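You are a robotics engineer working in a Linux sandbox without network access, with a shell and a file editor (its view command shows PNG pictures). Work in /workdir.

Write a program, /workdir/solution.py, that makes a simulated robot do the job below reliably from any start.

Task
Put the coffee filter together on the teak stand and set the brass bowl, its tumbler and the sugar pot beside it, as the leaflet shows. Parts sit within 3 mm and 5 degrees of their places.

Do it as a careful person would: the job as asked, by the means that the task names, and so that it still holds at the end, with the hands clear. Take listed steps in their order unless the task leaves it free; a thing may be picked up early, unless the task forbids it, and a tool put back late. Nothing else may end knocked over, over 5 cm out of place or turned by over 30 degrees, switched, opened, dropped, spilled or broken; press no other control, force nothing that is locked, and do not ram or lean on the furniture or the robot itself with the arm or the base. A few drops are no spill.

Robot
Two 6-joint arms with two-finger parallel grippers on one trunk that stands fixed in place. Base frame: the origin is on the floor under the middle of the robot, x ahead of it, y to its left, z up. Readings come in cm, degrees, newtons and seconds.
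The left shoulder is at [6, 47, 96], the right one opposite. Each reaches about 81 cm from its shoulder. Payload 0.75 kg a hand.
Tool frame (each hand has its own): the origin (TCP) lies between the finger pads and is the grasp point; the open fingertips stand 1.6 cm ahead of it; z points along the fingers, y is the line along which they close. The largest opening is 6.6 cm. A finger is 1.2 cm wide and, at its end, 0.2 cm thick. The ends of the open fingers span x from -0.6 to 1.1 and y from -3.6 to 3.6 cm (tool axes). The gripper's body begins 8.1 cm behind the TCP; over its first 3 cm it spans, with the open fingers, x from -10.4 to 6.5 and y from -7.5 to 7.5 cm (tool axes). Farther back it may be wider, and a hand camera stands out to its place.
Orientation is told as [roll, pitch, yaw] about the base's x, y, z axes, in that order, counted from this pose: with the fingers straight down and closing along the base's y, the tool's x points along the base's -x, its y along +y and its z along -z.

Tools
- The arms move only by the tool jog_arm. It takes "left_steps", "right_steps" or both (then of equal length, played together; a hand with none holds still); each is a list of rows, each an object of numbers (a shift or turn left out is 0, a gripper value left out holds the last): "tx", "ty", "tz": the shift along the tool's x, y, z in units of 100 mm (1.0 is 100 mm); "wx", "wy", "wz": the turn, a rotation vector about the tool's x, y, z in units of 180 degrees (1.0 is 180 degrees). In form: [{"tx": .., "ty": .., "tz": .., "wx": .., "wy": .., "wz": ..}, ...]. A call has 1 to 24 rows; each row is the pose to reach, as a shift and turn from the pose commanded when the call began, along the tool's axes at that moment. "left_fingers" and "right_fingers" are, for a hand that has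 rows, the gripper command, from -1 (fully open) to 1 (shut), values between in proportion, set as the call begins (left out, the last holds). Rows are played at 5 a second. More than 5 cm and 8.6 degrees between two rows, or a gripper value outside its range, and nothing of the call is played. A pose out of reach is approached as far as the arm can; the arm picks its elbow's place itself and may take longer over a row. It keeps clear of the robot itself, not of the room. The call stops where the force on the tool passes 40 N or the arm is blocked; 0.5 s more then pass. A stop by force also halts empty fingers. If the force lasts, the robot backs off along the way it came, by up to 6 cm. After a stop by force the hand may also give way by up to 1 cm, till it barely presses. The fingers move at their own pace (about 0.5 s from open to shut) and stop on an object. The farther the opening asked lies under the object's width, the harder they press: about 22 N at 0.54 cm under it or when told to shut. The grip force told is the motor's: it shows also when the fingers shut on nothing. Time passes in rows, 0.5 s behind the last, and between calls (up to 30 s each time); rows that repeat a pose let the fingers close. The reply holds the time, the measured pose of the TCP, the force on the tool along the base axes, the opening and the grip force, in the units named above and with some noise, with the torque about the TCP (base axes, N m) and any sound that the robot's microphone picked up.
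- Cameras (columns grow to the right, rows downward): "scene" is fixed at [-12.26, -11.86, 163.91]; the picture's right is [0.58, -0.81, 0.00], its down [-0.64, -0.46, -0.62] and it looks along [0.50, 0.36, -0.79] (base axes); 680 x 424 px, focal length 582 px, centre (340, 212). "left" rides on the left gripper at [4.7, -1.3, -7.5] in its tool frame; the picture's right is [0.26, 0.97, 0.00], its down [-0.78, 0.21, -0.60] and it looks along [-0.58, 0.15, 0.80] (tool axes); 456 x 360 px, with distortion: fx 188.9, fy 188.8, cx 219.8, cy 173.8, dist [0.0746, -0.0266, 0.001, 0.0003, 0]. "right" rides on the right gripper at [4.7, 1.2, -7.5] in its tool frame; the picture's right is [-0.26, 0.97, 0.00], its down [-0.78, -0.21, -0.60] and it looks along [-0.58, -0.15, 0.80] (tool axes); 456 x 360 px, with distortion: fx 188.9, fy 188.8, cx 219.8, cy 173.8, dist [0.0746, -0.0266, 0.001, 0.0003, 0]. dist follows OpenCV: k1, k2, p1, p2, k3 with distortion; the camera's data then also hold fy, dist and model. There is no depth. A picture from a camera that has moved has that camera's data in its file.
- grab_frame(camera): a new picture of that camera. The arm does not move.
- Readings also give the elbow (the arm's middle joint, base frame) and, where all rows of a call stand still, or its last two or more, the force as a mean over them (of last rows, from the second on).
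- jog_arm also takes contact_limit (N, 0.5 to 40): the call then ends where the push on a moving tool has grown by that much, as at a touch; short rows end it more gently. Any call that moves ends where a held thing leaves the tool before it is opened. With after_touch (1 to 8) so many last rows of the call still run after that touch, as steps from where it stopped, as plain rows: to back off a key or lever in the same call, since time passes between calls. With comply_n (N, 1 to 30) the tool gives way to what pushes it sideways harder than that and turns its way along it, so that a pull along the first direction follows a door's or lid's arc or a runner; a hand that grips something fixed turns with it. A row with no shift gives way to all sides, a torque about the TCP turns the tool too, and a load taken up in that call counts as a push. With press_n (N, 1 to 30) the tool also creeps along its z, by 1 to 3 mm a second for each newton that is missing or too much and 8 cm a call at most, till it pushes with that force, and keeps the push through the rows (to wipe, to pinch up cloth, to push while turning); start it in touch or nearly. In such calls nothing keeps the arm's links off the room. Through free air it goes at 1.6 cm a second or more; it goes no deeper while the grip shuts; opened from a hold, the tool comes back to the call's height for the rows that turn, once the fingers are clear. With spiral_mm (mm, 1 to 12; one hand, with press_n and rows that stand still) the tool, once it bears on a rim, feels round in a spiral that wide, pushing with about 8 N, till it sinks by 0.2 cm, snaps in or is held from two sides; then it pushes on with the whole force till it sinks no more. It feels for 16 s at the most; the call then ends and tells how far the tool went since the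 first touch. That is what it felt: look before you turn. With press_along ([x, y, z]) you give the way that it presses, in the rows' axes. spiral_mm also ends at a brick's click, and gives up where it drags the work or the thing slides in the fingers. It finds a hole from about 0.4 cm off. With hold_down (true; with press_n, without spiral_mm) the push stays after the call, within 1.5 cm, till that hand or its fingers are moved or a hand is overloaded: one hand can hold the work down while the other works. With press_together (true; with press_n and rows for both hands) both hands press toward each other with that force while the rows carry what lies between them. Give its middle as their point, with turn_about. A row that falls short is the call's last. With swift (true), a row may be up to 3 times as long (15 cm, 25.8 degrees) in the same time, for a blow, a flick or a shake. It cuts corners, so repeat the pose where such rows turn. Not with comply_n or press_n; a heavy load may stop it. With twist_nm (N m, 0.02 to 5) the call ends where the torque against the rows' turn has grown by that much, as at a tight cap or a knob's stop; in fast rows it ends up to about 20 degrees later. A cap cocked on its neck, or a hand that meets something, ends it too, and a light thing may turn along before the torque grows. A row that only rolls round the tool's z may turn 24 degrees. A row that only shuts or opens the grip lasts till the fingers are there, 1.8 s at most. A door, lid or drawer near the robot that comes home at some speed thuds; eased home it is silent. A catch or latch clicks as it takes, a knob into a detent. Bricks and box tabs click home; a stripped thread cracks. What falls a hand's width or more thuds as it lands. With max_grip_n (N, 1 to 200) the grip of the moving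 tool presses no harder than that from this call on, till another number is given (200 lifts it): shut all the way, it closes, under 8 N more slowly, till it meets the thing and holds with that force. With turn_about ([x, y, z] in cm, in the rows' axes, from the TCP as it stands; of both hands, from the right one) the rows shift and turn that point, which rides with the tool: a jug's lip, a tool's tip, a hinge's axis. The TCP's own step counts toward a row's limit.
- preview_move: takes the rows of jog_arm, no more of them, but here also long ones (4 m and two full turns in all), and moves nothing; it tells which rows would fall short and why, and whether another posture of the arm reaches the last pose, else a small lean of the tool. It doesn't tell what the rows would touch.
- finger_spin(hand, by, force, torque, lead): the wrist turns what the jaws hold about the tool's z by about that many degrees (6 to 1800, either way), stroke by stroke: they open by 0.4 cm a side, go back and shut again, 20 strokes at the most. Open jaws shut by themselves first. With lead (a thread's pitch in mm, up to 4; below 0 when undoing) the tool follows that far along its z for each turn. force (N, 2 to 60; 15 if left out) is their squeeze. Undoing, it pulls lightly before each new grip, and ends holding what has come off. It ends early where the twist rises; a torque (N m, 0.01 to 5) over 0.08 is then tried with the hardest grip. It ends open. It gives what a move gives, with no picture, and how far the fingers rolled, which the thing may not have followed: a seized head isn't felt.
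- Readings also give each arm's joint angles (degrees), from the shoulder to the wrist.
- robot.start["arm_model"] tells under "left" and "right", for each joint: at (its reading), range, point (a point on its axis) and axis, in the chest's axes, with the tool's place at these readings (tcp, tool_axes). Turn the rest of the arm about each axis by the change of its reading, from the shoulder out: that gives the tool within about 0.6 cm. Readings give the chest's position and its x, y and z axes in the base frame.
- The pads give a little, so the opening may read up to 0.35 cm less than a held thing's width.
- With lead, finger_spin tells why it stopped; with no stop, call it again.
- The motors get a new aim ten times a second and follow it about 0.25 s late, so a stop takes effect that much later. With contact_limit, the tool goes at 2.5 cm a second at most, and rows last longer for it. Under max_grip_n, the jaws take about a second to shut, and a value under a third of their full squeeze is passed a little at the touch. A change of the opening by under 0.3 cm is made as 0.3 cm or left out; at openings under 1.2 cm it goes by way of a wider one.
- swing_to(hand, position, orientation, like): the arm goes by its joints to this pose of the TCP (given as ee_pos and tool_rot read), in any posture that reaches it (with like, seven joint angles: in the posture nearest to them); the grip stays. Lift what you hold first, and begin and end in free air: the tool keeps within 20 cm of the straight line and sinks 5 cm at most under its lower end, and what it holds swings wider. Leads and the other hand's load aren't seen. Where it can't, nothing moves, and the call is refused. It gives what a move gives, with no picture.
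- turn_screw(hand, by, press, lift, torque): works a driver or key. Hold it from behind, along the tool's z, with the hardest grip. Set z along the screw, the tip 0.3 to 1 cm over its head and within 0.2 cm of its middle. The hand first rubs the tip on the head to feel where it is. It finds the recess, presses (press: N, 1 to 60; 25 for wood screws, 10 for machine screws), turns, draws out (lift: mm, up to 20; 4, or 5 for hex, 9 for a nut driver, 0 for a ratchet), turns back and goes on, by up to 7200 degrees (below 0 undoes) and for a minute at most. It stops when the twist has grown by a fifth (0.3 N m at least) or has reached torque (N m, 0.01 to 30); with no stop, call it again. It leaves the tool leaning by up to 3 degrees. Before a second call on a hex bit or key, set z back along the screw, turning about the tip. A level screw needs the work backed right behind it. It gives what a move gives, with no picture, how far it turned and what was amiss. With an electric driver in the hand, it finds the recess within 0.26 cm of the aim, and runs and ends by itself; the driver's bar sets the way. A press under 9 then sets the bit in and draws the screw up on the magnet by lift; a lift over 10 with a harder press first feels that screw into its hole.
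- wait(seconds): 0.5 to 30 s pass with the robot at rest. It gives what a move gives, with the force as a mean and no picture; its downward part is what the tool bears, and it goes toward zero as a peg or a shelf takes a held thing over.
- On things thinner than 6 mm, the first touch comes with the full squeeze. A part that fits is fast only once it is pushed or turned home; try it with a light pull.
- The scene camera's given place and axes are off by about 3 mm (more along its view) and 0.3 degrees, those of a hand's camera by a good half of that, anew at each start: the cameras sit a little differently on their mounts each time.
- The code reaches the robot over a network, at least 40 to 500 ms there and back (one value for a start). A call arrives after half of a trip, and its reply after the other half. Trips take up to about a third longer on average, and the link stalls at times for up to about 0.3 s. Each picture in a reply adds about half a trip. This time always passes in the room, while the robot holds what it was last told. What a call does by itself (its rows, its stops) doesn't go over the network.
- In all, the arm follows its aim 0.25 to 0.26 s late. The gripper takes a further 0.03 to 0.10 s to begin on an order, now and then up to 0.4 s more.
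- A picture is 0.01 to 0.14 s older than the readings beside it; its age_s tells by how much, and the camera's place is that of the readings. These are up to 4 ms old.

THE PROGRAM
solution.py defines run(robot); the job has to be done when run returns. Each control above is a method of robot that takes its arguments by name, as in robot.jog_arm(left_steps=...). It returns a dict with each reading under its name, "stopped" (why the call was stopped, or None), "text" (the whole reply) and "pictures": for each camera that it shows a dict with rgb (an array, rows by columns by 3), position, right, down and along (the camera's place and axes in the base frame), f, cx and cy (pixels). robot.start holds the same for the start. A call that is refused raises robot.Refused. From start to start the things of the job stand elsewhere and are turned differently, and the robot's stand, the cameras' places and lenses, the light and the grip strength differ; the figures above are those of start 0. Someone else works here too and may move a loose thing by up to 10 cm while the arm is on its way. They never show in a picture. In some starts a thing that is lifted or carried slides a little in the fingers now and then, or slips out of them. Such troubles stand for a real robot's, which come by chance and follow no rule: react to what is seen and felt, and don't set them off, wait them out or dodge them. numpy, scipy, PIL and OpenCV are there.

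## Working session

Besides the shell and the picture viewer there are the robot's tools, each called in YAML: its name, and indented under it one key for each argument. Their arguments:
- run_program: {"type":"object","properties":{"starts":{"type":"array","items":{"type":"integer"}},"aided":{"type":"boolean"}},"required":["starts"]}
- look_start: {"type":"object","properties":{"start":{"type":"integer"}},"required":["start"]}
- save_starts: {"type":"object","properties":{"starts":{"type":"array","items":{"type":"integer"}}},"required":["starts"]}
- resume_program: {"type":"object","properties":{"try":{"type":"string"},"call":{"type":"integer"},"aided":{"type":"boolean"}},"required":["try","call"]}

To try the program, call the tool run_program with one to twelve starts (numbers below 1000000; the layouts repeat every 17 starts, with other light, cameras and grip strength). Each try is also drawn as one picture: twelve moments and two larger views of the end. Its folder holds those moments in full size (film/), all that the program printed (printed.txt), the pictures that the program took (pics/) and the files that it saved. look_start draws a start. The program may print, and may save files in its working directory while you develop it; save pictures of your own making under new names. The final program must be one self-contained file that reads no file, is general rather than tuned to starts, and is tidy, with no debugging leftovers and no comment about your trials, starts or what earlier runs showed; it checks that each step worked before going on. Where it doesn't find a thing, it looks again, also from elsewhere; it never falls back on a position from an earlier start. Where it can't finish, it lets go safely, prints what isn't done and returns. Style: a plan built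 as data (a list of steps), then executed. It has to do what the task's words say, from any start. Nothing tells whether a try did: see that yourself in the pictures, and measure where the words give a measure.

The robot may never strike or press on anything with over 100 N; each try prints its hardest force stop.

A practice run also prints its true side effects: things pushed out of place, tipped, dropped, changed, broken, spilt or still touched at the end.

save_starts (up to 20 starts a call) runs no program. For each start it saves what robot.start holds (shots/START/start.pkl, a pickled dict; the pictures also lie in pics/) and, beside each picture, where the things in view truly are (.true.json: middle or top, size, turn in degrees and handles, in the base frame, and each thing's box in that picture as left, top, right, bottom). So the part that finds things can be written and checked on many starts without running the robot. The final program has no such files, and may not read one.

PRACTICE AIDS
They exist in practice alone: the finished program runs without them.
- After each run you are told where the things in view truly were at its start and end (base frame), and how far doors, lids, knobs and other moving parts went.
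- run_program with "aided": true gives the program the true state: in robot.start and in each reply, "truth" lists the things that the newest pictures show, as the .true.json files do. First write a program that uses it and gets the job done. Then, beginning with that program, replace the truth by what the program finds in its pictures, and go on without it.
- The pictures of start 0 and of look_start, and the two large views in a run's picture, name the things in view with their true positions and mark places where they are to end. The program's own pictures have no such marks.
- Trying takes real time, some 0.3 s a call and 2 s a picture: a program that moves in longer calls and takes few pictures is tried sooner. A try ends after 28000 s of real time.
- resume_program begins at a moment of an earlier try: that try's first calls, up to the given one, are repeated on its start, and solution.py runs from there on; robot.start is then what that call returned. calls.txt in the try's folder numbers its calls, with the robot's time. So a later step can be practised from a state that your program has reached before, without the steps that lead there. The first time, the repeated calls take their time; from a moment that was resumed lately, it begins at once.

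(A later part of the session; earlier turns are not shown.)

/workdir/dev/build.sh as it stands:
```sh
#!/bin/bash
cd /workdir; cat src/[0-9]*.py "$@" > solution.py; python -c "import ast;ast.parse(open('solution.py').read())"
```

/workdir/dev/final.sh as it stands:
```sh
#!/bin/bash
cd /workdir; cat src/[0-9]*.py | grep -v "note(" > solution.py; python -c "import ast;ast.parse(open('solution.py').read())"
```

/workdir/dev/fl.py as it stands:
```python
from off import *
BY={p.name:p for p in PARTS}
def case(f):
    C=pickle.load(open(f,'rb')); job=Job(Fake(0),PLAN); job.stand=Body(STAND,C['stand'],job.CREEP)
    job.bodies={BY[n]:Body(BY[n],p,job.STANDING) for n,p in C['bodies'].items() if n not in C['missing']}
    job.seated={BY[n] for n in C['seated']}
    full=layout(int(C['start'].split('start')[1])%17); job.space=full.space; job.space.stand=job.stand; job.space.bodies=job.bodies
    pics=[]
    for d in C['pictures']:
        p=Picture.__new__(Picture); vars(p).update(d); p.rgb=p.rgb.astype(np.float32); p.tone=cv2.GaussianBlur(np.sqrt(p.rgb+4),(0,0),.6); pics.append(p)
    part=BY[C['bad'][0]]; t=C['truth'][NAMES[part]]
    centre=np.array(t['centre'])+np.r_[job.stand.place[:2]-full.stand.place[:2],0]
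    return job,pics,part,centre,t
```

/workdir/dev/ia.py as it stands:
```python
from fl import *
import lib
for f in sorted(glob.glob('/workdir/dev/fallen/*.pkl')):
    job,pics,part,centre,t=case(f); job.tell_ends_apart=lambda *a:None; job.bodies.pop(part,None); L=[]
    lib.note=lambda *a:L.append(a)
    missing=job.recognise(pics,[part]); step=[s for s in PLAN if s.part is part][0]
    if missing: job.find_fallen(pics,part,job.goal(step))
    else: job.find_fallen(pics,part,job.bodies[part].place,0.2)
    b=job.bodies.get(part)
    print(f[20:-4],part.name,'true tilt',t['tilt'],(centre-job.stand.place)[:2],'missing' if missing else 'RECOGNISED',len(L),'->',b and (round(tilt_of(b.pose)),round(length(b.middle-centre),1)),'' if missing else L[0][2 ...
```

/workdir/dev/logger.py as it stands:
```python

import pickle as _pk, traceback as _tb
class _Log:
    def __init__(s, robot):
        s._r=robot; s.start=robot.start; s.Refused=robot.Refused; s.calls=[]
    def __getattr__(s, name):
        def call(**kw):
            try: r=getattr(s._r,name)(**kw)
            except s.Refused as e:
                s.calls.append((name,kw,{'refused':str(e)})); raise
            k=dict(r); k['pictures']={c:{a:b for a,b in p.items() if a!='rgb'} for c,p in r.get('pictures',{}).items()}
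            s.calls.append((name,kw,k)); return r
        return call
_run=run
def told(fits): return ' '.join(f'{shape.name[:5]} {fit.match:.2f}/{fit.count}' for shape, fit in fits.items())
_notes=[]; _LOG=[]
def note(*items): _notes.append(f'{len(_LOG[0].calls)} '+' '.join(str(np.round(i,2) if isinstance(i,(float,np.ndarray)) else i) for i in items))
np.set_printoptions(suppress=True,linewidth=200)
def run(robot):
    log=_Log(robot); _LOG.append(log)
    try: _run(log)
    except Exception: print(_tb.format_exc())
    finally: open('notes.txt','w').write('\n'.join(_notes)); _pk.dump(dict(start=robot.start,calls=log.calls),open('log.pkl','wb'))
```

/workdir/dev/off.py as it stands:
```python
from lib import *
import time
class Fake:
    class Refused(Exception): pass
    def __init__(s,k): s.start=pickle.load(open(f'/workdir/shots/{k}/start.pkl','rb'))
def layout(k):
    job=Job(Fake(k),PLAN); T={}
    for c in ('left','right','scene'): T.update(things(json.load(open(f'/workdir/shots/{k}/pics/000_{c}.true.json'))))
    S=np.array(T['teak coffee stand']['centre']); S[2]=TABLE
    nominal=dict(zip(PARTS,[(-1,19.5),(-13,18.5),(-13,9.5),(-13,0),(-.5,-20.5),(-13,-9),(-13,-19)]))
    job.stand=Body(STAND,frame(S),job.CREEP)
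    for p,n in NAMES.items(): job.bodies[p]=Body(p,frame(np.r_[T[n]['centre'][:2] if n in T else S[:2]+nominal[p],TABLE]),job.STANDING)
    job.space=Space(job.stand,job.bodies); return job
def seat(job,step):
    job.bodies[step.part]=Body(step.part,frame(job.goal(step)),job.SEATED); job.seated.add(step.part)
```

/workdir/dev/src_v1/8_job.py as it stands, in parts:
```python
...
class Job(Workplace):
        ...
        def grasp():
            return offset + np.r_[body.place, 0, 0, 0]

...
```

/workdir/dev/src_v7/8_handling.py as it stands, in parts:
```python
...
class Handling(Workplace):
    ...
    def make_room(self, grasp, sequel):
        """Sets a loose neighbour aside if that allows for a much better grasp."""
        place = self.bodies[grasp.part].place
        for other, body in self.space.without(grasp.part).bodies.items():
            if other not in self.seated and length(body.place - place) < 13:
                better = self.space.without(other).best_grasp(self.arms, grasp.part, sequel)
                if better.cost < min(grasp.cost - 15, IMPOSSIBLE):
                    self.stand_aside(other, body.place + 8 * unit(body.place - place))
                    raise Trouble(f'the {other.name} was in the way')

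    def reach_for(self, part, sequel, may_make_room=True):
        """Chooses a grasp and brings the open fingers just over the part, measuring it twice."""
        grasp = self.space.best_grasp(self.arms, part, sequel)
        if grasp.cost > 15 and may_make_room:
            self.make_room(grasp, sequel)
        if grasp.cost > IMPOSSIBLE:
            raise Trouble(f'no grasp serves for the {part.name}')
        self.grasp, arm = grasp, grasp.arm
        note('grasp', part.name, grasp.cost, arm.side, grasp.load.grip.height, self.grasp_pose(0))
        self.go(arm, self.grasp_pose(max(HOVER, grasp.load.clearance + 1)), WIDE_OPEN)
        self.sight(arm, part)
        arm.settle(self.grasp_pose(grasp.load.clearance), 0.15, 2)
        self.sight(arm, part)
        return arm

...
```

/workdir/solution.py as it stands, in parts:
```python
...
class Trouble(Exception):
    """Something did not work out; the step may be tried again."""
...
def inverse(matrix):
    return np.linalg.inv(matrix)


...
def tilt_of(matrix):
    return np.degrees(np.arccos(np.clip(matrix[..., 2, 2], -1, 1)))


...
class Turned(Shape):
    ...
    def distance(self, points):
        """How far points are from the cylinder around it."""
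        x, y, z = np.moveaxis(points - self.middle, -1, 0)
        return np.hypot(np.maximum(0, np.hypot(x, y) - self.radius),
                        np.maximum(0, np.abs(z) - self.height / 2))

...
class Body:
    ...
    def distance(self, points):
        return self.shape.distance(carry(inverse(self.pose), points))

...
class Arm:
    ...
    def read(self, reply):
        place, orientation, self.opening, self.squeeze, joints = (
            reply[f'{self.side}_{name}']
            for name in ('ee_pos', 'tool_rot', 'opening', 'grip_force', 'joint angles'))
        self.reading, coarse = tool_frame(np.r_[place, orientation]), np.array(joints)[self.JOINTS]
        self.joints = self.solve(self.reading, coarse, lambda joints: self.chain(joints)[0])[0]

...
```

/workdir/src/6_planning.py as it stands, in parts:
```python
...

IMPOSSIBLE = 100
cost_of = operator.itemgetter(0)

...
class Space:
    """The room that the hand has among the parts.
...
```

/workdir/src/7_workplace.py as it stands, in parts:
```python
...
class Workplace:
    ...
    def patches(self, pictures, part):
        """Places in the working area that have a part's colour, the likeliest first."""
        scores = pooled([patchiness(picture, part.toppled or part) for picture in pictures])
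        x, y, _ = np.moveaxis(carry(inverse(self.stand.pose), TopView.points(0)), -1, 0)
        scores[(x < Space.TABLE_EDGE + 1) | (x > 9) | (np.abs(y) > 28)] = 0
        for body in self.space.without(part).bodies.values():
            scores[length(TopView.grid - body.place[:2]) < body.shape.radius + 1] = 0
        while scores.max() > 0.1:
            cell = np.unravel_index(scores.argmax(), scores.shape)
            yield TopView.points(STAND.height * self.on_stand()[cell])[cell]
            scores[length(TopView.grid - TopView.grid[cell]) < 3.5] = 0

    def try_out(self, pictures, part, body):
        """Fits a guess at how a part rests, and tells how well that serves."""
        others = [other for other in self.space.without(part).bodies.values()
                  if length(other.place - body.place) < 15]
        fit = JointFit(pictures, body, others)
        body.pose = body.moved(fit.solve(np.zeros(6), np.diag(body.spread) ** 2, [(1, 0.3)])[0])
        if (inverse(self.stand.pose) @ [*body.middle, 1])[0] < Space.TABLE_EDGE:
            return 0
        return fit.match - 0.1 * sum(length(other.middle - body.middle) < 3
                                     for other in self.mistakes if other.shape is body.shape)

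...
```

```bash
cd /workdir; cat src/3_vision.py src/4_search.py; ls runs | tail -30; cat dev/nt.py
```

```text
# ------------------------------------------------------------------------------------ vision

class Picture:
    """A picture with its lens; `pose` is the best knowledge of where it was taken from."""

    def __init__(self, data):
        self.rgb = data['rgb'].astype(np.float32)
        self.tone = cv2.GaussianBlur(np.sqrt(self.rgb + 4), (0, 0), 0.6)
        axes = np.array([data['right'], data['down'], data['along']]).T
        self.pose = frame(data['position'], Rotation.from_matrix(axes).as_matrix())
        self.focal = np.array([data['f'], data.get('fy', data['f'])])
        self.centre = np.array([data['cx'], data['cy']])
        self.distortion = data.get('dist', np.zeros(5))
        self.clear = np.zeros(self.rgb.shape[:2] + (2,), np.uint8)
        self.clear[3:-3, 3:-3] = 1

    def pixels(self, points):
        """Where points of the camera's frame show."""
        k1, k2, p1, p2 = self.distortion[:4]
        x, y = np.moveaxis(points[..., :2] / np.maximum(points[..., 2:], 0.05), -1, 0)
        r2 = np.minimum(x * x + y * y, 2.6)
        gain = 1 + k1 * r2 + k2 * r2 * r2
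        x, y = np.clip(x, -9, 9), np.clip(y, -9, 9)
        return self.centre + self.focal * np.stack(
            [x * gain + 2 * p1 * x * y + p2 * (r2 + 2 * x * x),
             y * gain + 2 * p2 * x * y + p1 * (r2 + 2 * y * y)], -1)

    def hide(self, corners, finger):
        """Marks a convex piece of a finger, given in the camera's frame, as blocking the view."""
        lines = np.linspace(corners[:, None], corners[None], 8).reshape(-1, 3)
        lines = lines[lines[:, 2] > 0.3]
        hull = cv2.convexHull(self.pixels(lines).round().astype(np.int32))
        mask = self.clear[..., finger].copy()
        cv2.fillConvexPoly(mask, hull, 0)
        self.clear[..., finger] = cv2.polylines(mask, [hull], True, 0, 7)

    def shows(self, pixels, before=False):
        """Which pixels show the room, or else a finger that the thing looked for lies before."""
        middle = np.array(self.rgb.shape[1::-1]) / 2
        return ((np.abs(pixels - middle) < middle - 3).all(-1)
                & ((sample(self.clear, pixels, cv2.INTER_NEAREST) > 0) | before).all(-1))


def sample(image, pixels, mode=cv2.INTER_LINEAR):
    return cv2.remap(image, pixels.astype(np.float32), None, mode)


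class EdgeFit:
    """Moves a shape until its edges lie on those of a picture.

    `view` maps a stack of parameter vectors to the shape's frames as the camera sees them, and
    `blockers` lists other shapes with such a frame.  A `held` shape is partly before the fingers.
    Afterwards `count` tells how many edge points show and `match` how well they fit, from 0 to 1.
    """

    def __init__(self, picture, shape, view, blockers=(), held=None):
        self.picture, self.shape, self.view = picture, shape, view
        self.blockers, self.held = blockers, held
        self.match, self.count = 0.0, 0

    @property
    def refuted(self):
        """Enough of the shape should show, but it doesn't."""
        return self.count > 30 and self.match < self.shape.faintest

    def linearise(self, values, root):
        """Lists the visible edge points and how each moves across its edge with the values."""
        views = self.view(np.vstack([values, values + 1e-3 * root.T]))
        eye = inverse(views[0])[:3, 3]
        lines = self.shape.edges(eye, bool(self.held))
        points = np.vstack([line[:-1] for line, _ in lines])
        ahead = np.vstack([line[:-1] + 0.01 * np.diff(line, axis=0) for line, _ in lines])
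        signs = np.concatenate([np.full(len(line) - 1, sign) for line, sign in lines])
        before = (self.held.grip.before_fingers(points, self.held.place[1]) if self.held
                  else np.zeros((len(points), 2), bool))
        seen = carry(views, points)
        pixels = self.picture.pixels(seen)
        along = self.picture.pixels(carry(views[0], ahead)) - pixels[0]
        normals = unit(along[:, ::-1] * [1, -1])
        slopes = ((pixels[1:] - pixels[0]) * normals).sum(-1).T / 1e-3
        shown = ((seen[0, :, 2] > 0.5 * length(seen[0])) & self.picture.shows(pixels[:1], before)[0]
                 & ~self.shape.hides(points, eye, -0.03))
        for other, view in self.blockers:
            back = inverse(view)
            shown &= ~other.hides(carry(back, seen[0]), back[:3, 3], 0.2)
        self.at, self.normals, self.slopes, self.signs, self.before = (
            column[shown] for column in (pixels[0], normals, slopes, signs, before))

    def contrast(self, reach):
        """The edge strength at half-pixel offsets across each edge point."""
        offsets = np.arange(-reach - 0.75, reach + 0.76, 0.5)
        across = self.at[:, None] + offsets[:, None] * self.normals[:, None]
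        sideways = 1.2 * self.normals[:, None, ::-1] * [1, -1]
        tone = sum(sample(self.picture.tone, across + k * sideways, cv2.INTER_CUBIC)
                   for k in (-1, 0, 1))
        slope = (tone[:, 3:] - tone[:, :-3]) / 4.5
        usable = self.picture.shows((across[:, 3:] + across[:, :-3]) / 2, self.before[:, None])
        usable &= self.signs[:, None] * slope[..., 1] >= 0
        return offsets[:-3] + 0.75, length(slope) * usable

    def search(self, scale, start):
        """Samples ever narrower clouds of changes for the one with the most edge under it."""
        reach = 3 * scale * np.percentile(length(self.slopes), 90)
        _, weights, axes = np.linalg.svd(self.slopes, full_matrices=False)
        axes = axes[scale * weights > 0.15 * np.sqrt(len(self.slopes))]
        if reach < 3 or not len(axes):
            return 0
        offsets, strength = self.contrast(int(min(reach, 45)) + 2)
        strength = strength / (strength + 0.5)
        slopes, rows = self.slopes @ axes.T, np.arange(len(self.slopes))
        mean, cloud = np.zeros(len(axes)), np.eye(len(axes)) * scale ** 2
        random = np.random.default_rng(0)
        for _ in range(8):
            blur = np.sqrt(np.median(((slopes @ cloud) * slopes).sum(1)))
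            smooth = gaussian_filter1d(strength, max(0.5, 0.5 * blur), axis=1)
            trials = random.multivariate_normal(mean, cloud, 2000)
            columns = np.clip(((trials @ slopes.T - offsets[0]) * 2).round(), 0, len(offsets) - 1)
            scores = smooth[rows, columns.astype(int)].sum(1)
            costs = 0.3 * (length(start + trials @ axes) / max(scale, 1)) ** 2
            best = trials[np.argsort(costs - scores)[:60]]
            mean, cloud = best.mean(0), 1.3 * np.atleast_2d(np.cov(best.T))
        return mean @ axes

    def refine(self, reach, start):
        """A robust least-squares step towards the nearest edges."""
        offsets, strength = self.contrast(reach + 0.5)
        rows, last = np.arange(len(strength)), len(offsets) - 2
        peak = np.clip((strength * np.exp(-0.5 * (offsets / reach) ** 2)).argmax(1), 1, last)
        for _ in range(2):
            before, here, after = (strength[rows, peak + k] for k in (-1, 0, 1))
            peak = np.clip(peak + (after > here) - (before > here), 1, last)
        before, here, after = (strength[rows, peak + k] for k in (-1, 0, 1))
        trust = (here >= np.maximum(np.maximum(before, after), 0.15)) * here / (here + 0.4)
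        bend = np.minimum(before - 2 * here + after, -1e-6)
        found = offsets[peak] + 0.25 * (before - after) / bend
        change = np.zeros(len(start))
        for _ in range(5):
            misses = found - self.slopes @ change
            weights = trust * np.clip(1 - (misses / reach) ** 2, 0, 1) ** 2 / 0.7 ** 2
            self.information = self.slopes.T @ (weights[:, None] * self.slopes) + np.eye(len(start))
            change = np.linalg.solve(self.information, self.slopes.T @ (weights * found) - start)
        self.support = trust * (np.abs(misses) < 1)
        return change

    def solve(self, values, covariance, rounds=((0.3,), (1, 0.3), (2.5, 0.8, 0.3))):
        """The best values and their covariance, looked for near first and then farther off."""
        variances, axes = np.linalg.eigh(covariance)
        root = (axes * np.sqrt(np.abs(variances)))[:, variances > 1e-10]
        best, result = -np.inf, (values, covariance)
        for scales in rounds:
            moved = np.zeros(root.shape[1])
            for stage, size in ([(self.search, scale) for scale in scales]
                                + [(self.refine, reach) for reach in (2.5, 2, 1.5, 1.5)]):
                self.linearise(values + root @ moved, root)
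                if len(self.slopes) < 12:
                    break
                moved += stage(size, moved)
            else:
                score = (self.support - 0.3).sum() - 0.2 * moved @ moved
                if score > best:
                    best, self.count = score, len(self.slopes)
                    self.match = self.support.sum() / (self.count + 5)
                    result = values + root @ moved, root @ np.linalg.solve(self.information, root.T)
            if self.count < 30:
                break
        return result


class JointFit(EdgeFit):
    """Fits a body to several pictures at once."""

    def __init__(self, pictures, body, others):
        super().__init__(None, body.shape, body.moved)
        rooms = [inverse(picture.pose) for picture in pictures]
        self.fits = [EdgeFit(picture, body.shape, lambda steps, room=room: room @ body.moved(steps),
                             [(other.shape, room @ other.pose) for other in others])
                     for picture, room in zip(pictures, rooms)]

    def linearise(self, values, root):
        for fit in self.fits:
            fit.linearise(values, root)
        self.slopes = np.vstack([fit.slopes for fit in self.fits])

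    def contrast(self, reach):
        offsets, strengths = zip(*(fit.contrast(reach) for fit in self.fits if len(fit.slopes)))
        return offsets[0], np.vstack(strengths)


def ramp(values, low, high):
    return np.clip((values - low) / (high - low), 0, 1)


class TopView:
    """A picture laid flat on a level plane over the table, with its colours told apart."""
    per_cm = 3
    grid = np.moveaxis(np.mgrid[12:80:1 / per_cm, -50:62:1 / per_cm], 0, -1)

    def __init__(self, picture, height):
        self.picture = picture
        seen = carry(inverse(picture.pose), self.points(height))
        self.pixels = picture.pixels(seen).astype(np.float32)
        ahead = seen[..., 2] > 0.5 * length(seen)
        self.known = (picture.shows(self.pixels) & ahead).astype(np.float32)
        rgb = sample(cv2.GaussianBlur(picture.rgb, (0, 0), 0.7), self.pixels)
        red, green, blue = np.moveaxis(rgb, -1, 0)
        warmth = (red - blue) / (np.maximum(red, blue) + 3)
        hue = (green - blue) / np.maximum(red - blue, 2)
        wood = (warmth > 0.3) & (hue < 0.35) & (self.known > 0)
        light = green / (np.median(red[wood]) if wood.any() else 80)
        grey = ramp(np.abs(warmth + 0.07), 0.4, 0.25)
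        self.colours = {
            'teak': ramp(warmth, 0.12, 0.25) * ramp(warmth, 0.85, 0.7)
            * ramp(hue, 0.27, 0.38) * ramp(hue, 0.72, 0.6),
            'brass': ramp(warmth, 0.6, 0.78) * ramp(hue, 0.3, 0.42),
            'steel': grey * ramp(light, 0.2, 0.4),
            'dark': ramp(light, 0.4, 0.2) * ramp(warmth, 0.6, 0.4),
            'white': grey * ramp(light, 0.9, 1.5)}

    @classmethod
    def points(cls, height):
        return np.dstack([cls.grid, np.full(cls.grid.shape[:2], TABLE + height)])

    def offsets(self, reach):
        count = int(reach * self.per_cm)
        return np.mgrid[-count:count + 1, -count:count + 1] / self.per_cm

    def mean(self, values, region):
        """The mean over a region round every place; what isn't seen counts as zero."""
        return cv2.filter2D((values * self.known).astype(np.float32), -1,
                            (region / region.sum()).astype(np.float32),
                            borderType=cv2.BORDER_CONSTANT)

    def shifted(self, layer, offset):
        matrix = np.c_[np.eye(2), -offset[::-1] * self.per_cm]
        return cv2.warpAffine(layer, matrix, layer.shape[1::-1])

    def rim(self, radius):
        """How much brighter it is inside a circle round every place than outside, from -1 to 1."""
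        tone, total = np.log(self.picture.rgb[..., 1] + 12), 0
        for direction in ring(1, 0, 24)[:-1, :2]:
            inner, outer = (sample(tone, self.shifted(self.pixels, direction * (radius + gap)))
                            for gap in (-0.17, 0.17))
            total += np.tanh((inner - outer) / 0.25) * self.shifted(self.known, direction * radius)
        return total / 24


def stand_guesses(picture):
    """Poses of the stand that the teak colour suggests, the likeliest first."""
    view = TopView(picture, STAND.height)
    teak, (x, y) = view.colours['teak'], view.offsets(18)
    guesses = []
    for yaw in range(-90, 90, 5):
        cos, sin = np.cos(np.radians(yaw)), np.sin(np.radians(yaw))
        beyond = np.maximum(np.abs(cos * x + sin * y) - STAND.half_depth,
                            np.abs(cos * y - sin * x) - STAND.half_width)
        score = (view.mean(teak - 0.3, beyond < 0)
                 - view.mean(teak - 0.3, (beyond > 0.5) & (beyond < 3)))
        best = np.unravel_index(score.argmax(), score.shape)
        guesses.append((score[best], frame(np.r_[view.grid[best], TABLE], turn(UP * yaw))))
    return sorted(guesses, key=lambda guess: -guess[0])


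def likeness(picture, part, level):
    """How much every place looks like the part standing at a level, and how much is in view."""
    height = part.rings[0][1]
    rims = [radius + bead for radius, z, bead, _ in part.rings if abs(z - height) < 0.3]
    radius = rims[0]
    view = TopView(picture, level + height)
    distance = np.hypot(*view.offsets(radius + 2))
    colour = view.colours[part.colour]
    score = np.mean([sign * view.rim(size) for size, sign in zip(rims, (1, -1))], 0)
    score += 0.6 * view.mean(colour - 0.5, distance < rims[-1] - 0.25)
    if part.colour != 'dark':
        score -= 0.3 * view.mean(colour, (distance > radius + 0.4) & (distance < radius + 1.2))
    if part is LID:
        knob = TopView(picture, level + part.height - 0.4)
        score += 0.4 * (knob.mean(knob.colours['dark'], distance < 0.7)
                        - 0.5 * knob.mean(1, distance < 0.7))
    return cv2.dilate(score.astype(np.float32), None), view.mean(1, distance < radius + 0.5)


def patchiness(picture, shape):
    """How much every place is amid a patch of a shape's colour, and how much is in view."""
    view = TopView(picture, 0.8 * shape.radius)
    distance, colour = np.hypot(*view.offsets(6)), view.colours[shape.colour]
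    around = view.mean(colour, (distance > 4.5) & (distance < 6))
    return view.mean(colour, distance < 2) - 0.6 * around, view.mean(1, distance < 2)


def pooled(maps):
    """The mean of several pictures' scores, each given with its shares in view."""
    scores, shares = np.sum(maps, 0)
    return scores / np.maximum(shares + 0.1, 1)


def foot_evidence(picture, part, pose):
    """Positive if the foot of a lying pot, and not its grey or dark mouth, mirrors the wood."""
    def colour(points):
        return np.median(sample(picture.rgb, picture.pixels(carry(view, points))[None])[0], 0) + 8

    view, wall = inverse(picture.pose) @ pose, ring(part.radius, part.height / 2, 24)
    wall_red, _, wall_blue = colour(wall[np.argsort(wall @ pose[2, :3])[-5:]])
    dark = (part.colour == 'dark') * 0.6 * (np.median(picture.rgb[..., 0]) + 8)
    evidence = 0
    for z, outward in ((0, -1), (part.height, 1)):
        end = ring(part.radius / 2, z, 8)
        facing = outward * unit(inverse(view)[:3, 3] - z * UP)[2]
        if facing > 0.2 and picture.shows(picture.pixels(carry(view, end))[None]).all():
            red, _, blue = colour(end)
            warm = np.log(red / blue * wall_blue / wall_red) - 0.2 * facing
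            evidence -= outward * (facing - 0.2) * min(warm, 1 - dark / red)
    return evidence


030_start211
030_start224
030_start225
030_start228
031_start224
031_start227
031_start228
031_start230
032_start234
032_start235
032_start236
032_start237
032_start238
032_start239
032_start240
032_start241
032_start242
032_start243
032_start244
032_start245
033_start236
033_start241
034_start222
034_start229
034_start231
034_start241
035_start226
035_start229
035_start231
035_start232
import re,sys
L=open(f'/workdir/runs/{sys.argv[1]}/notes.txt').read().split('\n'); a=int(sys.argv[2])
for l in L:
    if not l or int(l.split()[0])<a or re.search('inspect|slide\?| off ',l): continue
    g=re.match(r'(\d+) +fallen\? (\[.*?\]) (\S+ \S+ \S+)',l)
    if g:
        if float(g[3].split()[0])>0.45: print(g[1],'  fallen',g[2],g[3])
    else: print(l[:110])
```

```bash
cd /workdir; export OMP_NUM_THREADS=1 OPENBLAS_NUM_THREADS=1; dev/final.sh; cd dev; python - <<'E'
from fl import *
for f in sorted(glob.glob('/workdir/dev/fallen/*.pkl')):
    job,pics,part,centre,t=case(f)
    print(f[20:-4],part.name,t['tilt'],np.round((centre-job.stand.place),1))
E
cd ..; grep -h " grasp " runs/0[23][0-9]_*/notes.txt | awk '{for(i=1;i<=NF;i++) if($i=="left"||$i=="right"){print int($(i-1)/5)*5; break}}' | sort -n | uniq -c
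```

```text
    617 0
     14 5
      5 10
      1 15
      8 20
      2 25
      1 40
      2 45
      3 60
      2 65
      1 95/workdir/dev/nt.py:4: SyntaxWarning: invalid escape sequence '\?'
  if not l or int(l.split()[0])<a or re.search('inspect|slide\?| off ',l): continue
Traceback (most recent call last):
  File "<stdin>", line 1, in <module>
  File "/workdir/dev/fl.py", line 1, in <module>
    from off import *
  File "/workdir/dev/off.py", line 1, in <module>
    from lib import *
  File "/workdir/dev/lib.py", line 4, in <module>
    for f in sorted(glob.glob('/workdir/src/[0-9]*.py')): exec(compile(open(f).read(),f,'exec'))
                                                          ~~~~^^^^^^^^^^^^^^^^^^^^^^^^^^^^^^^^^^
  File "/workdir/src/1_geometry.py", line 17, in <module>
    from scipy.linalg import block_diag
  File "scipy/linalg/_cythonized_array_utils.pyx", line 11, in init scipy.linalg._cythonized_array_utils
  File "/workdir/dev/nt.py", line 2, in <module>
    L=open(f'/workdir/runs/{sys.argv[1]}/notes.txt').read().split('\n'); a=int(sys.argv[2])
                            ~~~~~~~~^^^
IndexError: list index out of range
```

```bash
cd /workdir; for r in runs/0[23][0-9]_*; do [ -f $r/notes.txt ] && awk -v r=$r '/ grasp /{for(i=1;i<=NF;i++) if($i=="left"||$i=="right"){c=$(i-1); break}; if(c+0>14){g=substr($0,1,70); n=0; print r, g; show=1} else show=0; next} show&&/SETBACK| load /{print "      ->", substr($0,1,70); show=0}' $r/notes.txt; done | cut -c6-120 | head -120
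```

```text
022_start0 77 grasp lower pot 14.59 left 3.0 [  53.42   36.95   78.84   -8.33    
022_start0 87 at grasp 0.07
 -> 88 SETBACK the fingers did not close on the lower pot
022_start0 127 grasp lower pot 15.47 left 3.0 [  53.92   36.32   78.82    1.76   
022_start0 137 at grasp 0.11
 -> 140 load lower 0.61/106 teak  0.52/55 [51.66 34.64 80.62] 90.1 [-2.74 
027_start1 110 grasp upper pot 28.53 left 4.0 [ 42.07  40.79  78.71  17.15 -10.89
027_start1 118 at grasp 0.08
 -> 121 load upper 0.52/155 teak  0.00/0 [38.43 37.79 80.65] 90.15 [ 4.25 
027_start1 172 grasp upper pot 68.16 left 5.8 [ 38.17  46.17  81.85   0.8  -41.39
027_start1 181 at grasp 0.05
 -> 184 load upper 0.53/142 teak  0.00/0 [38.32 45.79 77.86] 0.24 [ 4.05 -
027_start11 168 grasp upper pot 21.66 left 4.0 [ 48.77  22.51  78.83  21.25  -1.23
027_start11 178 at grasp 0.04
 -> 181 load upper 0.56/121 teak  0.52/91 [51.04 19.37 81.03] 88.57 [-3.81
027_start4 187 grasp plunger 23.22 left 3.4 [  48.95   13.14   86.69   34.89   -5
 -> 190 SETBACK the plunger is not where it was
027_start4 229 grasp plunger 20.85 left 3.4 [  48.95   13.23   86.79   26.29   -3
 -> 232 SETBACK the plunger is not where it was
027_start4 271 grasp plunger 63.96 left 3.4 [ 46.25  26.1   77.41  23.48 -39.03  
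 -> 273 SETBACK the plunger is not where it was
027_start4 311 grasp plunger 63.37 left 3.4 [ 46.25  26.1   77.41  23.48 -39.03  
 -> 313 SETBACK the plunger is not where it was
027_start4 351 grasp plunger 63.2 left 3.4 [ 46.25  26.1   77.41  23.48 -39.03   
 -> 353 SETBACK the plunger is not where it was
027_start8 149 grasp plunger 23.3 left 3.4 [  46.57   24.33   86.72   25.98    4.
 -> 152 SETBACK the plunger is not where it was
027_start8 191 grasp plunger 23.24 left 3.4 [  46.38   24.62   86.86   26.02    4
 -> 194 SETBACK the plunger is not where it was
027_start8 233 grasp plunger 23.24 left 3.4 [  46.38   24.62   86.86   26.02    4
 -> 236 SETBACK the plunger is not where it was
027_start8 275 grasp plunger 23.24 left 3.4 [  46.38   24.62   86.86   26.02    4
 -> 278 SETBACK the plunger is not where it was
034_start222 75 grasp lower pot 28.17 left 3.0 [ 49.63  38.01  78.67   9.07  14.36 
 -> 88 load lower 0.55/80 teak  0.75/183 [49.75 34.79 80.44] 89.96 [-2.7  
035_start226 181 grasp lid 49.6 left 2.2 [ 59.43  33.62  83.06  30.43 -28.72 -85.19
 -> 191 SETBACK the left arm is held up
035_start226 231 grasp lid 49.71 left 2.2 [ 59.48  33.88  82.91  31.21 -38.7  -79.0
 -> 237 SETBACK the lid is not where it was
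035_start226 278 SETBACK no grasp serves for the lid
035_start226 316 SETBACK no grasp serves for the lid
035_start226 354 SETBACK no grasp serves for the lid
035_start226 434 grasp lid 96.49 left 0.5 [ 60.33  34.62  79.98 -49.19  46.96 101.0
 -> 437 SETBACK the left arm was stopped: stopped in row 8 (left hand): th
035_start231 278 grasp plunger 43.47 left 3.4 [  53.86   27.49   81.43  -25.08   -7
 -> 281 SETBACK the plunger is not where it was
035_start231 320 grasp plunger 68.2 left 3.4 [ 54.47  26.53  79.58 -30.75 -29.96 13
 -> 323 SETBACK the left arm was stopped: stopped in row 21 (left hand): t
035_start231 482 grasp plunger 24.07 left 3.4 [  53.72   27.66   86.5    34.56    1
 -> 485 SETBACK the plunger is not where it was
```

```bash
cd /workdir; export OMP_NUM_THREADS=1 OPENBLAS_NUM_THREADS=1; mv dev/nt.py dev/notes.py; cat > dev/ib.py <<'E'
from fl import *
for f in sorted(glob.glob('/workdir/dev/fallen/*.pkl')):
    job,pics,part,centre,t=case(f)
    print(f[20:-4],part.name,t['tilt'],np.round((centre-job.stand.place),1))
E
python dev/ib.py; python -W ignore dev/notes.py 035_start231 230 | head -70
```

```text
015_start11_216 sugar pot 90 [ -9.7 -14.4   2.6]
015_start11_241 sugar pot 90 [ -9.7 -14.4   2.6]
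015_start11_266 sugar pot 90 [ -9.7 -14.4   2.6]
015_start11_291 sugar pot 90 [ -9.7 -14.4   2.6]
015_start11_316 sugar pot 90 [ -9.7 -14.4   2.6]
016_start111_106 upper pot 90 [-10.   20.    2.9]
016_start111_137 upper pot 90 [-10.   20.    2.9]
016_start111_168 upper pot 90 [-10.   20.    2.9]
016_start111_199 upper pot 90 [-10.   20.    2.9]
016_start111_230 upper pot 90 [-10.   20.    2.9]
020_start11_112 lower pot 87 [ 2.  22.5  3. ]
020_start11_50 lower pot 87 [ 2.  22.5  3. ]
020_start11_81 lower pot 87 [ 2.  22.5  3. ]
020_start1_117 lower pot 89 [-1.3 27.3  3.2]
020_start1_51 lower pot 89 [-1.3 27.3  3.2]
020_start1_84 lower pot 89 [-1.3 27.3  3.2]
020_start2_189 brass tumbler 81 [-10.5 -14.3   2.6]
020_start2_49 lower pot 90 [-2.2 22.   2.9]
020_start4_136 plunger 117 [-15.4   8.1   1.4]
020_start4_168 plunger 117 [-15.4   8.1   1.4]
020_start4_200 plunger 117 [-15.4   8.1   1.4]
020_start6_182 brass tumbler 35 [ 1.  -0.5  5.5]
020_start6_49 lower pot 90 [-7.5 22.5  2.9]
020_start8_80 upper pot 91 [-17.7  13.8   2.9]
020_start9_111 lower pot 90 [-8.2 18.5  2.9]
020_start9_81 lower pot 90 [-8.2 18.5  2.9]
234 SETBACK the plunger has slipped out
274 survey 10 ['upper pot', 'plunger']
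274   fallen [59.    0.33 76.  ] 0.46 t24 h-39
274   fallen [34.33 -4.67 76.  ] 0.46 t118 h-71
274   fallen [53.67 29.33 77.8 ] 0.52 t31 h-56
274   fallen [56.67 27.33 76.  ] 0.50 t117 h-37
274 grasp upper pot 0.56 left 4.6 [ 50.58  26.65  86.67  -0.   -15.   -29.89]
276 sight upper pot 0.7018762 [50.42 26.78 81.99] 0.0 0.08
278 sight upper pot 0.6289795 [50.42 26.79 81.98] 0.0 0.01
278 grasp plunger 43.47 left 3.4 [  53.86   27.49   81.43  -25.08   -7.95 -181.02]
281 sight plunger 0.22978057 [53.1  29.14 78.02] 30.75 0.0
281 SETBACK the plunger is not where it was
282 SETBACK the left arm does not reach
320 survey 10 ['plunger']
320   fallen [54.   29.33 77.8 ] 0.46 t117 h-45
320 grasp plunger 68.2 left 3.4 [ 54.47  26.53  79.58 -30.75 -29.96 136.5 ]
323 SETBACK the left arm was stopped: stopped in row 21 (left hand): the force on the tool passed its limit at
362 survey 10 ['plunger']
362   fallen [37.67 -3.   76.  ] 0.49 t11 h13
362   fallen [54.   29.33 77.8 ] 0.48 t117 h-72
362   fallen [38.    0.67 76.  ] 0.56 t12 h-11
362 grasp plunger 0.34 left 3.4 [35.75 -0.9  83.64  0.33 -2.54 -9.51]
364 sight plunger 0.49777082 [34.85 -0.87 80.46] 10.28 0.68
366 sight plunger 0.53501594 [34.9  -0.85 80.16] 7.55 0.3
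371 SETBACK the fingers did not close on the plunger
410 survey 10 ['plunger']
410   fallen [59.    0.33 76.  ] 0.46 t21 h-51
410   fallen [37.67 -3.   76.  ] 0.48 t10 h14
410   fallen [53.67 29.33 77.8 ] 0.48 t117 h-75
410 SETBACK no grasp serves for the plunger
446 survey 10 ['plunger']
446   fallen [59.    0.33 76.  ] 0.46 t20 h-49
446   fallen [55.67 28.   76.  ] 0.52 t117 h-74
446   fallen [52.67 30.   77.8 ] 0.48 t117 h-60
446 SETBACK no grasp serves for the plunger
482 survey 10 ['plunger']
482   fallen [50.28 26.74 85.  ] 0.52 t118 h9
482   fallen [53.67 29.   77.8 ] 0.48 t117 h-74
482   fallen [56.67 27.   76.  ] 0.49 t117 h-24
482 grasp plunger 24.07 left 3.4 [  53.72   27.66   86.5    34.56    1.73 -148.52]
485 sight plunger 0.21618642 [51.4  26.77 87.08] 118.12 0.0
485 SETBACK the plunger is not where it was
```

```bash
cd /workdir; cat src/5_arm.py
```

```text
# --------------------------------------------------------------------------------------- arm

class Arm:
    """One arm, with running estimates of how it errs and of how its joints stick."""
    JOINTS = [0, 1, 3, 4, 5, 6]
    BASE, OFFSET, FLEX, PLAY, MOUNT = (slice(k, k + 6) for k in range(0, 30, 6))
    ERROR_SPREAD = np.array([1.5, 1.5, 0.7, 0.15, 0.15, 0.5,
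                             1, 1, 1, 2.5, 2.5, 2.5,
                             0, 0.15, 0.15, 0.5, 0.5, 0.5,
                             0.08, 0.08, 0.08, 0.12, 0.12, 0.12,
                             0.17, 0.17, 0.35, 0.2, 0.2, 0.2])
    FRICTION = np.array([0.3, 0.55, 0.38, 0.25, 0.15, 0.25])

    def __init__(self, robot, side):
        self.robot, self.side, self.sign = robot, side, 1 if side == 'left' else -1
        start = robot.start
        model, chest = start['arm_model'][side], np.array(start['chest position'])
        self.home, self.limits, pivots, axes = (np.array(model[key], float)[self.JOINTS]
                                                for key in ('at', 'range', 'point', 'axis'))
        self.pivots, self.axes = pivots + chest, unit(axes)
        self.shoulder = self.pivots[1]
        self.home_tool = frame(model['tcp'] + chest, Rotation.from_matrix(
            np.transpose(model['tool_axes'])).as_matrix())
        self.errors, self.covariance = np.zeros(30), np.diag(self.ERROR_SPREAD ** 2)
        self.lead = np.c_[np.zeros((6, 2)), self.FRICTION]
        self.lead_covariance = np.tile(np.diag([0.15, 0.1, 0.08]) ** 2, (6, 1, 1))
        self.read(start)
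        self.mount = inverse(self.reading) @ Picture(start['pictures'][side]).pose
        self.parking = np.r_[self.shoulder + [19, -5 * self.sign, 14], 0, 0, 0]
        self.gate = np.r_[self.shoulder + [19, -20 * self.sign, 14], 0, 0, 0]
        self.last_seen, self.aim, self.held = self.joints, None, None
        self.mount_known = self.anchored = False

    @property
    def loaded(self):
        return self.held is not None and self.opening > 0.06 and self.squeeze > 5

    def read(self, reply):
        place, orientation, self.opening, self.squeeze, joints = (
            reply[f'{self.side}_{name}']
            for name in ('ee_pos', 'tool_rot', 'opening', 'grip_force', 'joint angles'))
        self.reading, coarse = tool_frame(np.r_[place, orientation]), np.array(joints)[self.JOINTS]
        self.joints = self.solve(self.reading, coarse, lambda joints: self.chain(joints)[0])[0]

    def chain(self, joints):
        """The tool's frame, and the joints' pivots and axes, as the motors tell them."""
        link, pivots, axes = frame(np.zeros(joints.shape[:-1] + (3,))), [], []
        for k, (pivot, axis) in enumerate(zip(self.pivots, self.axes)):
            pivots.append(link[..., :3, :3] @ pivot + link[..., :3, 3])
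            axes.append(link[..., :3, :3] @ axis)
            rotation = turn((joints[..., k:k + 1] - self.home[k]) * axis)
            link = link @ frame(pivot - rotation @ pivot, rotation)
        return link @ self.home_tool, np.stack(pivots, -2), np.stack(axes, -2)

    def loads(self, joints):
        """Roughly the torque of gravity on each joint, in N m."""
        tool, pivots, axes = self.chain(joints)
        masses = ((0.8, pivots[..., 1:3, :].mean(-2), 1), (0.9, pivots[..., 3, :], 3),
                  (0.8, carry(tool, np.array([[-1.8, 0, -11]]))[..., 0, :], 5))
        return sum(-0.1 * mass * np.cross(axes, place[..., None, :] - pivots)[..., 2]
                   * (np.arange(6) <= last) for mass, place, last in masses)

    def tool(self, joints=None, errors=None):
        """Where the tool truly is."""
        joints = self.joints if joints is None else joints
        errors = self.errors if errors is None else errors
        bent = (joints + errors[..., self.OFFSET] + errors[..., self.PLAY]
                + errors[..., self.FLEX] * self.loads(joints))
        base = frame(self.shoulder) @ nudge(errors[..., self.BASE]) @ frame(-self.shoulder)
        return base @ self.chain(bent)[0]

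    def camera_on_tool(self, errors):
        return self.mount @ nudge(errors[..., self.MOUNT])

    def camera(self, errors):
        return self.tool(errors=errors) @ self.camera_on_tool(errors)

    def pose(self):
        """The true pose, with the yaw counted on so that it tells how the wrist is wound."""
        pose = tool_pose(self.tool())
        return wound(pose, pose[5] + self.joints[5] - self.joints_for(pose)[0][5])

    def solve(self, targets, joints, forward):
        """Joint angles that bring `forward` to the targets, and how far it stays off."""
        for _ in range(25):
            now = forward(joints)
            miss = np.concatenate([targets[..., :3, 3] - now[..., :3, 3], 20 * np.radians(
                angles(targets[..., :3, :3] @ np.swapaxes(now[..., :3, :3], -1, -2)))], -1)
            if np.abs(miss).max() < 1e-3:
                break
            _, pivots, axes = self.chain(joints)
            rates = np.concatenate([np.cross(axes, now[..., None, :3, 3] - pivots), 20 * axes], -1)
            step = np.degrees(np.linalg.solve(rates @ np.swapaxes(rates, -1, -2) + 0.1 * np.eye(6),
                                              rates @ miss[..., None])[..., 0])
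            joints = joints + step * 20 / np.maximum(20, np.abs(step).max(-1, keepdims=True))
        return joints, length(miss)

    def joints_for(self, poses):
        """Joint angles for true poses, and the room left to the nearest joint limit."""
        targets = tool_frame(poses)
        wrist = targets[..., :3, 3] - 20 * targets[..., :3, 2] - self.shoulder
        waist = -bearing(wrist)
        guess = np.stack(np.broadcast_arrays(waist, 20, 70, 0, 80, waist + poses[..., 5]), -1)
        joints, miss = self.solve(targets, guess, self.tool)
        room = np.minimum(joints - self.limits[:, 0], self.limits[:, 1] - joints).min(-1)
        room = np.min([room, joints[..., 4] - 15, joints[..., 2] - 20], 0)
        return joints, np.where(miss < 0.02, room, -90)

    def viewpoints(self, places, height, pitches, yaws):
        """Poses at a height over the table from which places are seen clear of the fingers."""
        poses = np.stack(np.broadcast_arrays(0, 0, TABLE + height, 0, pitches, yaws), -1)
        tools = tool_frame(poses)
        eyes, sights = (tools @ self.mount)[:, :3, 3] - places, tools[:, :3, :3] @ [-0.21, 0, 1]
        poses[:, :2] = (sights * eyes[:, 2:] / sights[:, 2:] - eyes)[:, :2]
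        return poses

    def anchor(self, camera):
        """Takes the likeliest errors that put the camera at this frame as a first estimate."""
        errors, noise = self.errors, np.diag(np.repeat([0.2, 0.4], 3) ** 2)
        for _ in range(3):
            trials = np.vstack([errors, errors + 1e-3 * np.eye(30)])
            misses = step_of(inverse(camera) @ self.camera(trials))
            slopes = (misses[1:] - misses[0]).T / 1e-3
            errors = self.errors + self.covariance @ slopes.T @ np.linalg.solve(
                slopes @ self.covariance @ slopes.T + noise,
                slopes @ (errors - self.errors) - misses[0])
        self.errors = errors

    def doubt(self):
        """Takes back some trust in the estimate, so that a wrong one can be put right."""
        spread = 0.2 * self.ERROR_SPREAD
        spread[self.MOUNT] = 0
        self.covariance, self.anchored = self.covariance + np.diag(spread ** 2), False

    def forget_play(self):
        """The play in the gears is taken up anew once the joints have moved."""
        keep = np.ones(30)
        keep[self.PLAY] = np.exp(-0.05 - np.abs(self.joints - self.last_seen).max() / 8)
        self.errors, self.last_seen = self.errors * keep, self.joints
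        self.covariance = (self.covariance * np.outer(keep, keep)
                           + np.diag((1 - keep ** 2) * self.ERROR_SPREAD ** 2))

    def take_over(self):
        """Commands the pose where the arm stands, so that later rows count from a known one."""
        pose = tool_pose(self.reading)
        like = np.insert(self.joints, 2, 0.0)
        self.aim = self.reading
        with suppress(self.robot.Refused):
            self.read(self.robot.swing_to(hand=self.side, position=pose[:3].tolist(),
                                          orientation=pose[3:].tolist(), like=like.tolist()))

    def play(self, aims, opening=None):
        """Plays commanded frames as rows, with more rows if it is a long way to the first."""
        way = step_of(inverse(self.aim) @ aims[0])
        shares = np.linspace(0, 1, 2 + int(max(length(way[:3]) / 4.5, length(way[3:]) / 8)))[1:]
        aims = np.vstack([self.aim @ nudge(np.outer(shares, way)), aims[1:]])
        for first in range(0, len(aims), 24):
            steps = step_of(inverse(self.aim) @ aims[first:first + 24]) / np.repeat([10, 180], 3)
            order = {self.side + '_steps': [dict(zip(('tx', 'ty', 'tz', 'wx', 'wy', 'wz'), row))
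                                            for row in steps.tolist()]}
            if opening is not None:
                order[self.side + '_fingers'] = float(np.clip(1 - opening / 3.3, -1, 1))
            reply = self.robot.jog_arm(**order)
            self.aim = aims[first:first + 24][-1]
            self.read(reply)
            if reply['stopped'] or 'out of reach' in reply['text']:
                self.take_over()
                raise Trouble(f"the {self.side} arm was stopped: {reply['stopped']}")

    def grip(self, opening):
        if self.aim is None:
            self.take_over()
        self.play(np.array([self.aim] * 4), opening)

    def move(self, *waypoints, pace=3.0, free=True, opening=None):
        """Follows straight lines through true poses, leading each joint by its sag and friction."""
        if self.aim is None:
            self.take_over()
        poses = spaced([self.pose(), *waypoints], pace)
        joints, room = self.joints_for(poses)
        if room.min() < -12 or (np.clip(joints, *self.limits.T) != joints).any():
            raise Trouble(f'the {self.side} arm does not reach')
        strides = np.diff(np.vstack([self.joints, joints]), axis=0)
        heading = np.clip(strides / 0.08, -1, 1)
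        terms = np.stack([self.loads(joints), np.ones_like(joints), heading], -1)
        aims = joints + (terms * self.lead).sum(-1)
        before = self.joints
        self.play(self.chain(np.vstack([aims, aims[-1:]]))[0], opening)
        if length(self.tool()[:3, 3] - poses[-1, :3]) > 3:
            self.take_over()
            raise Trouble(f'the {self.side} arm is held up')
        if free:
            self.learn_lead(terms[-1], aims[-1] - self.joints, np.abs(joints[-1] - before))

    def settle(self, target, tolerance, tries, point=(0, 0, 0)):
        """Repeats a small move until a point of the tool is where it should be; tells the miss."""
        for _ in range(tries):
            self.move(target, pace=1.5)
            miss = length(((self.tool() - tool_frame(target)) @ [*point, 1])[:3] * [1, 1, 0.6])
            if miss < tolerance:
                break
        return miss

    def lower(self, target, height):
        """Goes down from a height to just under a pose, in stages, and no farther once caught."""
        for level in np.linspace(height, -0.2, int(np.ceil((height + 0.2) / 1.6)) + 1)[1:]:
            self.move(raised(target, level), pace=0.4, free=False)
            if self.pose()[2] > target[2] + level + 0.6:
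                break

    def learn_lead(self, terms, lead, travel):
        for k in np.flatnonzero(travel > 0.1):
            covariance = self.lead_covariance[k] + np.diag([0, 0.02, 0.01]) ** 2
            noise = 0.15 + 0.03 * min(travel.max(), 10)
            gain = covariance @ terms[k] / (terms[k] @ covariance @ terms[k] + noise ** 2)
            self.lead[k] += gain * np.clip(lead[k] - terms[k] @ self.lead[k], -0.8, 0.8)
            self.lead_covariance[k] = covariance - np.outer(gain, terms[k] @ covariance)


def spaced(waypoints, pace):
    """Poses along the waypoints, `pace` cm or twice as many degrees apart, easing in and out."""
    waypoints = np.array(waypoints, float)
    legs = np.diff(waypoints, axis=0)
    rows = np.maximum(length(legs[:, :3]), length(legs[:, 3:]) / 2) / pace
    poses = []
    for start, leg, count in zip(waypoints, legs, rows):
        ends = [0.2, 0.7] if count > 1.5 else []
        middle = np.linspace(0.7 * bool(ends), count - 0.7 * bool(ends),
                             1 + int(np.ceil(count - 1.4 * bool(ends))))[1:]
        shares = np.r_[ends, middle, [count - 0.2, count] if ends else []] / max(count, 1e-9)
        poses += [start + share * leg for share in (shares if len(shares) else [1])]
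    return np.array(poses)


def stops(waypoints, stride):
    """The waypoints after the first, and poses between them at most `stride` apart on the level."""
    return [pose for start, end in zip(waypoints, waypoints[1:]) if length(end - start) > 0.1
            for pose in np.linspace(start, end, 2 + int(length((end - start)[:2]) / stride))[1:]]
```

```bash
cd /workdir; export OMP_NUM_THREADS=1 OPENBLAS_NUM_THREADS=1; python - <<'E'
def sub(f,a,b):
    s=open(f).read(); assert s.count(a)==1,(f,a); open(f,'w').write(s.replace(a,b))
sub('src/7_workplace.py',"(x > 9) | (np.abs(y) > 28)","(x > self.space.back) | (np.abs(y) > 28)")
sub('src/7_workplace.py',"""        if (inverse(self.stand.pose) @ [*body.middle, 1])[0] < Space.TABLE_EDGE:
            return 0
""","""        loose = [other for other in others if other.shape not in self.seated]
        if ((inverse(self.stand.pose) @ [*body.middle, 1])[0] < Space.TABLE_EDGE
                or any(other.distance(body.middle) == 0 for other in loose)):
            return 0
""")
sub('src/6_planning.py',"IMPOSSIBLE = 100\n","AWKWARD, RISKY, IMPOSSIBLE = 15, 35, 100\n")
sub('src/8_handling.py',"min(grasp.cost - 15, IMPOSSIBLE)","min(grasp.cost - AWKWARD, IMPOSSIBLE)")
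sub('src/8_handling.py',"""        if grasp.cost > 15 and may_make_room:
            self.make_room(grasp, sequel)
""","""        if grasp.cost > AWKWARD and may_make_room:
            self.make_room(grasp, sequel)
        if grasp.cost > RISKY and tilt_of(self.bodies[part].pose) > 15:
            self.mistakes.append(self.bodies[part])
            raise Trouble(f'what may be the fallen {part.name} is not safe to reach for')
""")
E
dev/final.sh; python dev/lint.py; awk 'length>100' solution.py | wc -l; timeout 560 python dev/ia.py
```

```text
unused run
edges {'eye', 'held'}
hides {'eye', 'margin'}
edges {'eye', 'held'}
leans {'grip'}
edges {'held'}
edges {'eye', 'held'}
attrs never read set()
names never read {'_'}
triple blank 0 trailing 0
0
015_start11_216 sugar pot true tilt 90 [ -9.7 -14.4] missing 2 -> (91, np.float64(0.2)) 
015_start11_241 sugar pot true tilt 90 [ -9.7 -14.4] missing 2 -> (91, np.float64(0.2)) 
015_start11_266 sugar pot true tilt 90 [ -9.7 -14.4] missing 2 -> (88, np.float64(0.1)) 
015_start11_291 sugar pot true tilt 90 [ -9.7 -14.4] missing 2 -> (92, np.float64(0.1)) 
015_start11_316 sugar pot true tilt 90 [ -9.7 -14.4] missing 2 -> (92, np.float64(0.2)) 
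016_start111_106 upper pot true tilt 90 [-10.  20.] missing 2 -> (91, np.float64(0.3)) 
016_start111_137 upper pot true tilt 90 [-10.  20.] missing 2 -> (91, np.float64(0.3)) 
016_start111_168 upper pot true tilt 90 [-10.  20.] missing 2 -> (91, np.float64(0.3)) 
016_start111_199 upper pot true tilt 90 [-10.  20.] missing 2 -> (91, np.float64(0.3)) 
016_start111_230 upper pot true tilt 90 [-10.  20.] missing 2 -> (91, np.float64(0.2)) 
020_start11_112 lower pot true tilt 87 [ 2.  22.5] missing 2 -> (94, np.float64(0.3)) 
020_start11_50 lower pot true tilt 87 [ 2.  22.5] missing 2 -> (93, np.float64(0.3)) 
020_start11_81 lower pot true tilt 87 [ 2.  22.5] missing 2 -> (93, np.float64(0.3)) 
020_start1_117 lower pot true tilt 89 [-1.3 27.3] missing 2 -> (88, np.float64(0.1)) 
020_start1_51 lower pot true tilt 89 [-1.3 27.3] missing 2 -> (88, np.float64(0.2)) 
020_start1_84 lower pot true tilt 89 [-1.3 27.3] missing 2 -> (88, np.float64(0.2)) 
020_start2_189 brass tumbler true tilt 81 [-10.5 -14.3] missing 2 -> (82, np.float64(0.1)) 
020_start2_49 lower pot true tilt 90 [-2.2 22. ] missing 18 -> (89, np.float64(0.2)) 
020_start4_136 plunger true tilt 117 [-15.4   8.1] missing 6 -> (118, np.float64(0.3)) 
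020_start4_168 plunger true tilt 117 [-15.4   8.1] missing 7 -> (117, np.float64(0.3)) 
020_start4_200 plunger true tilt 117 [-15.4   8.1] missing 7 -> (116, np.float64(0.2)) 
020_start6_182 brass tumbler true tilt 35 [ 1.  -0.5] missing 1 -> (34, np.float64(0.1)) 
020_start6_49 lower pot true tilt 90 [-7.5 22.5] missing 3 -> (90, np.float64(0.1)) 
020_start8_80 upper pot true tilt 91 [-17.7  13.8] missing 2 -> (90, np.float64(1.5)) 
020_start9_111 lower pot true tilt 90 [-8.2 18.5] missing 2 -> (90, np.float64(0.3)) 
020_start9_81 lower pot true tilt 90 [-8.2 18.5] missing 2 -> (90, np.float64(0.3)) 
```

```bash
cd /workdir; dev/build.sh dev/logger.py dev/x5.py; wc -l solution.py
```

```text
1792 solution.py
```

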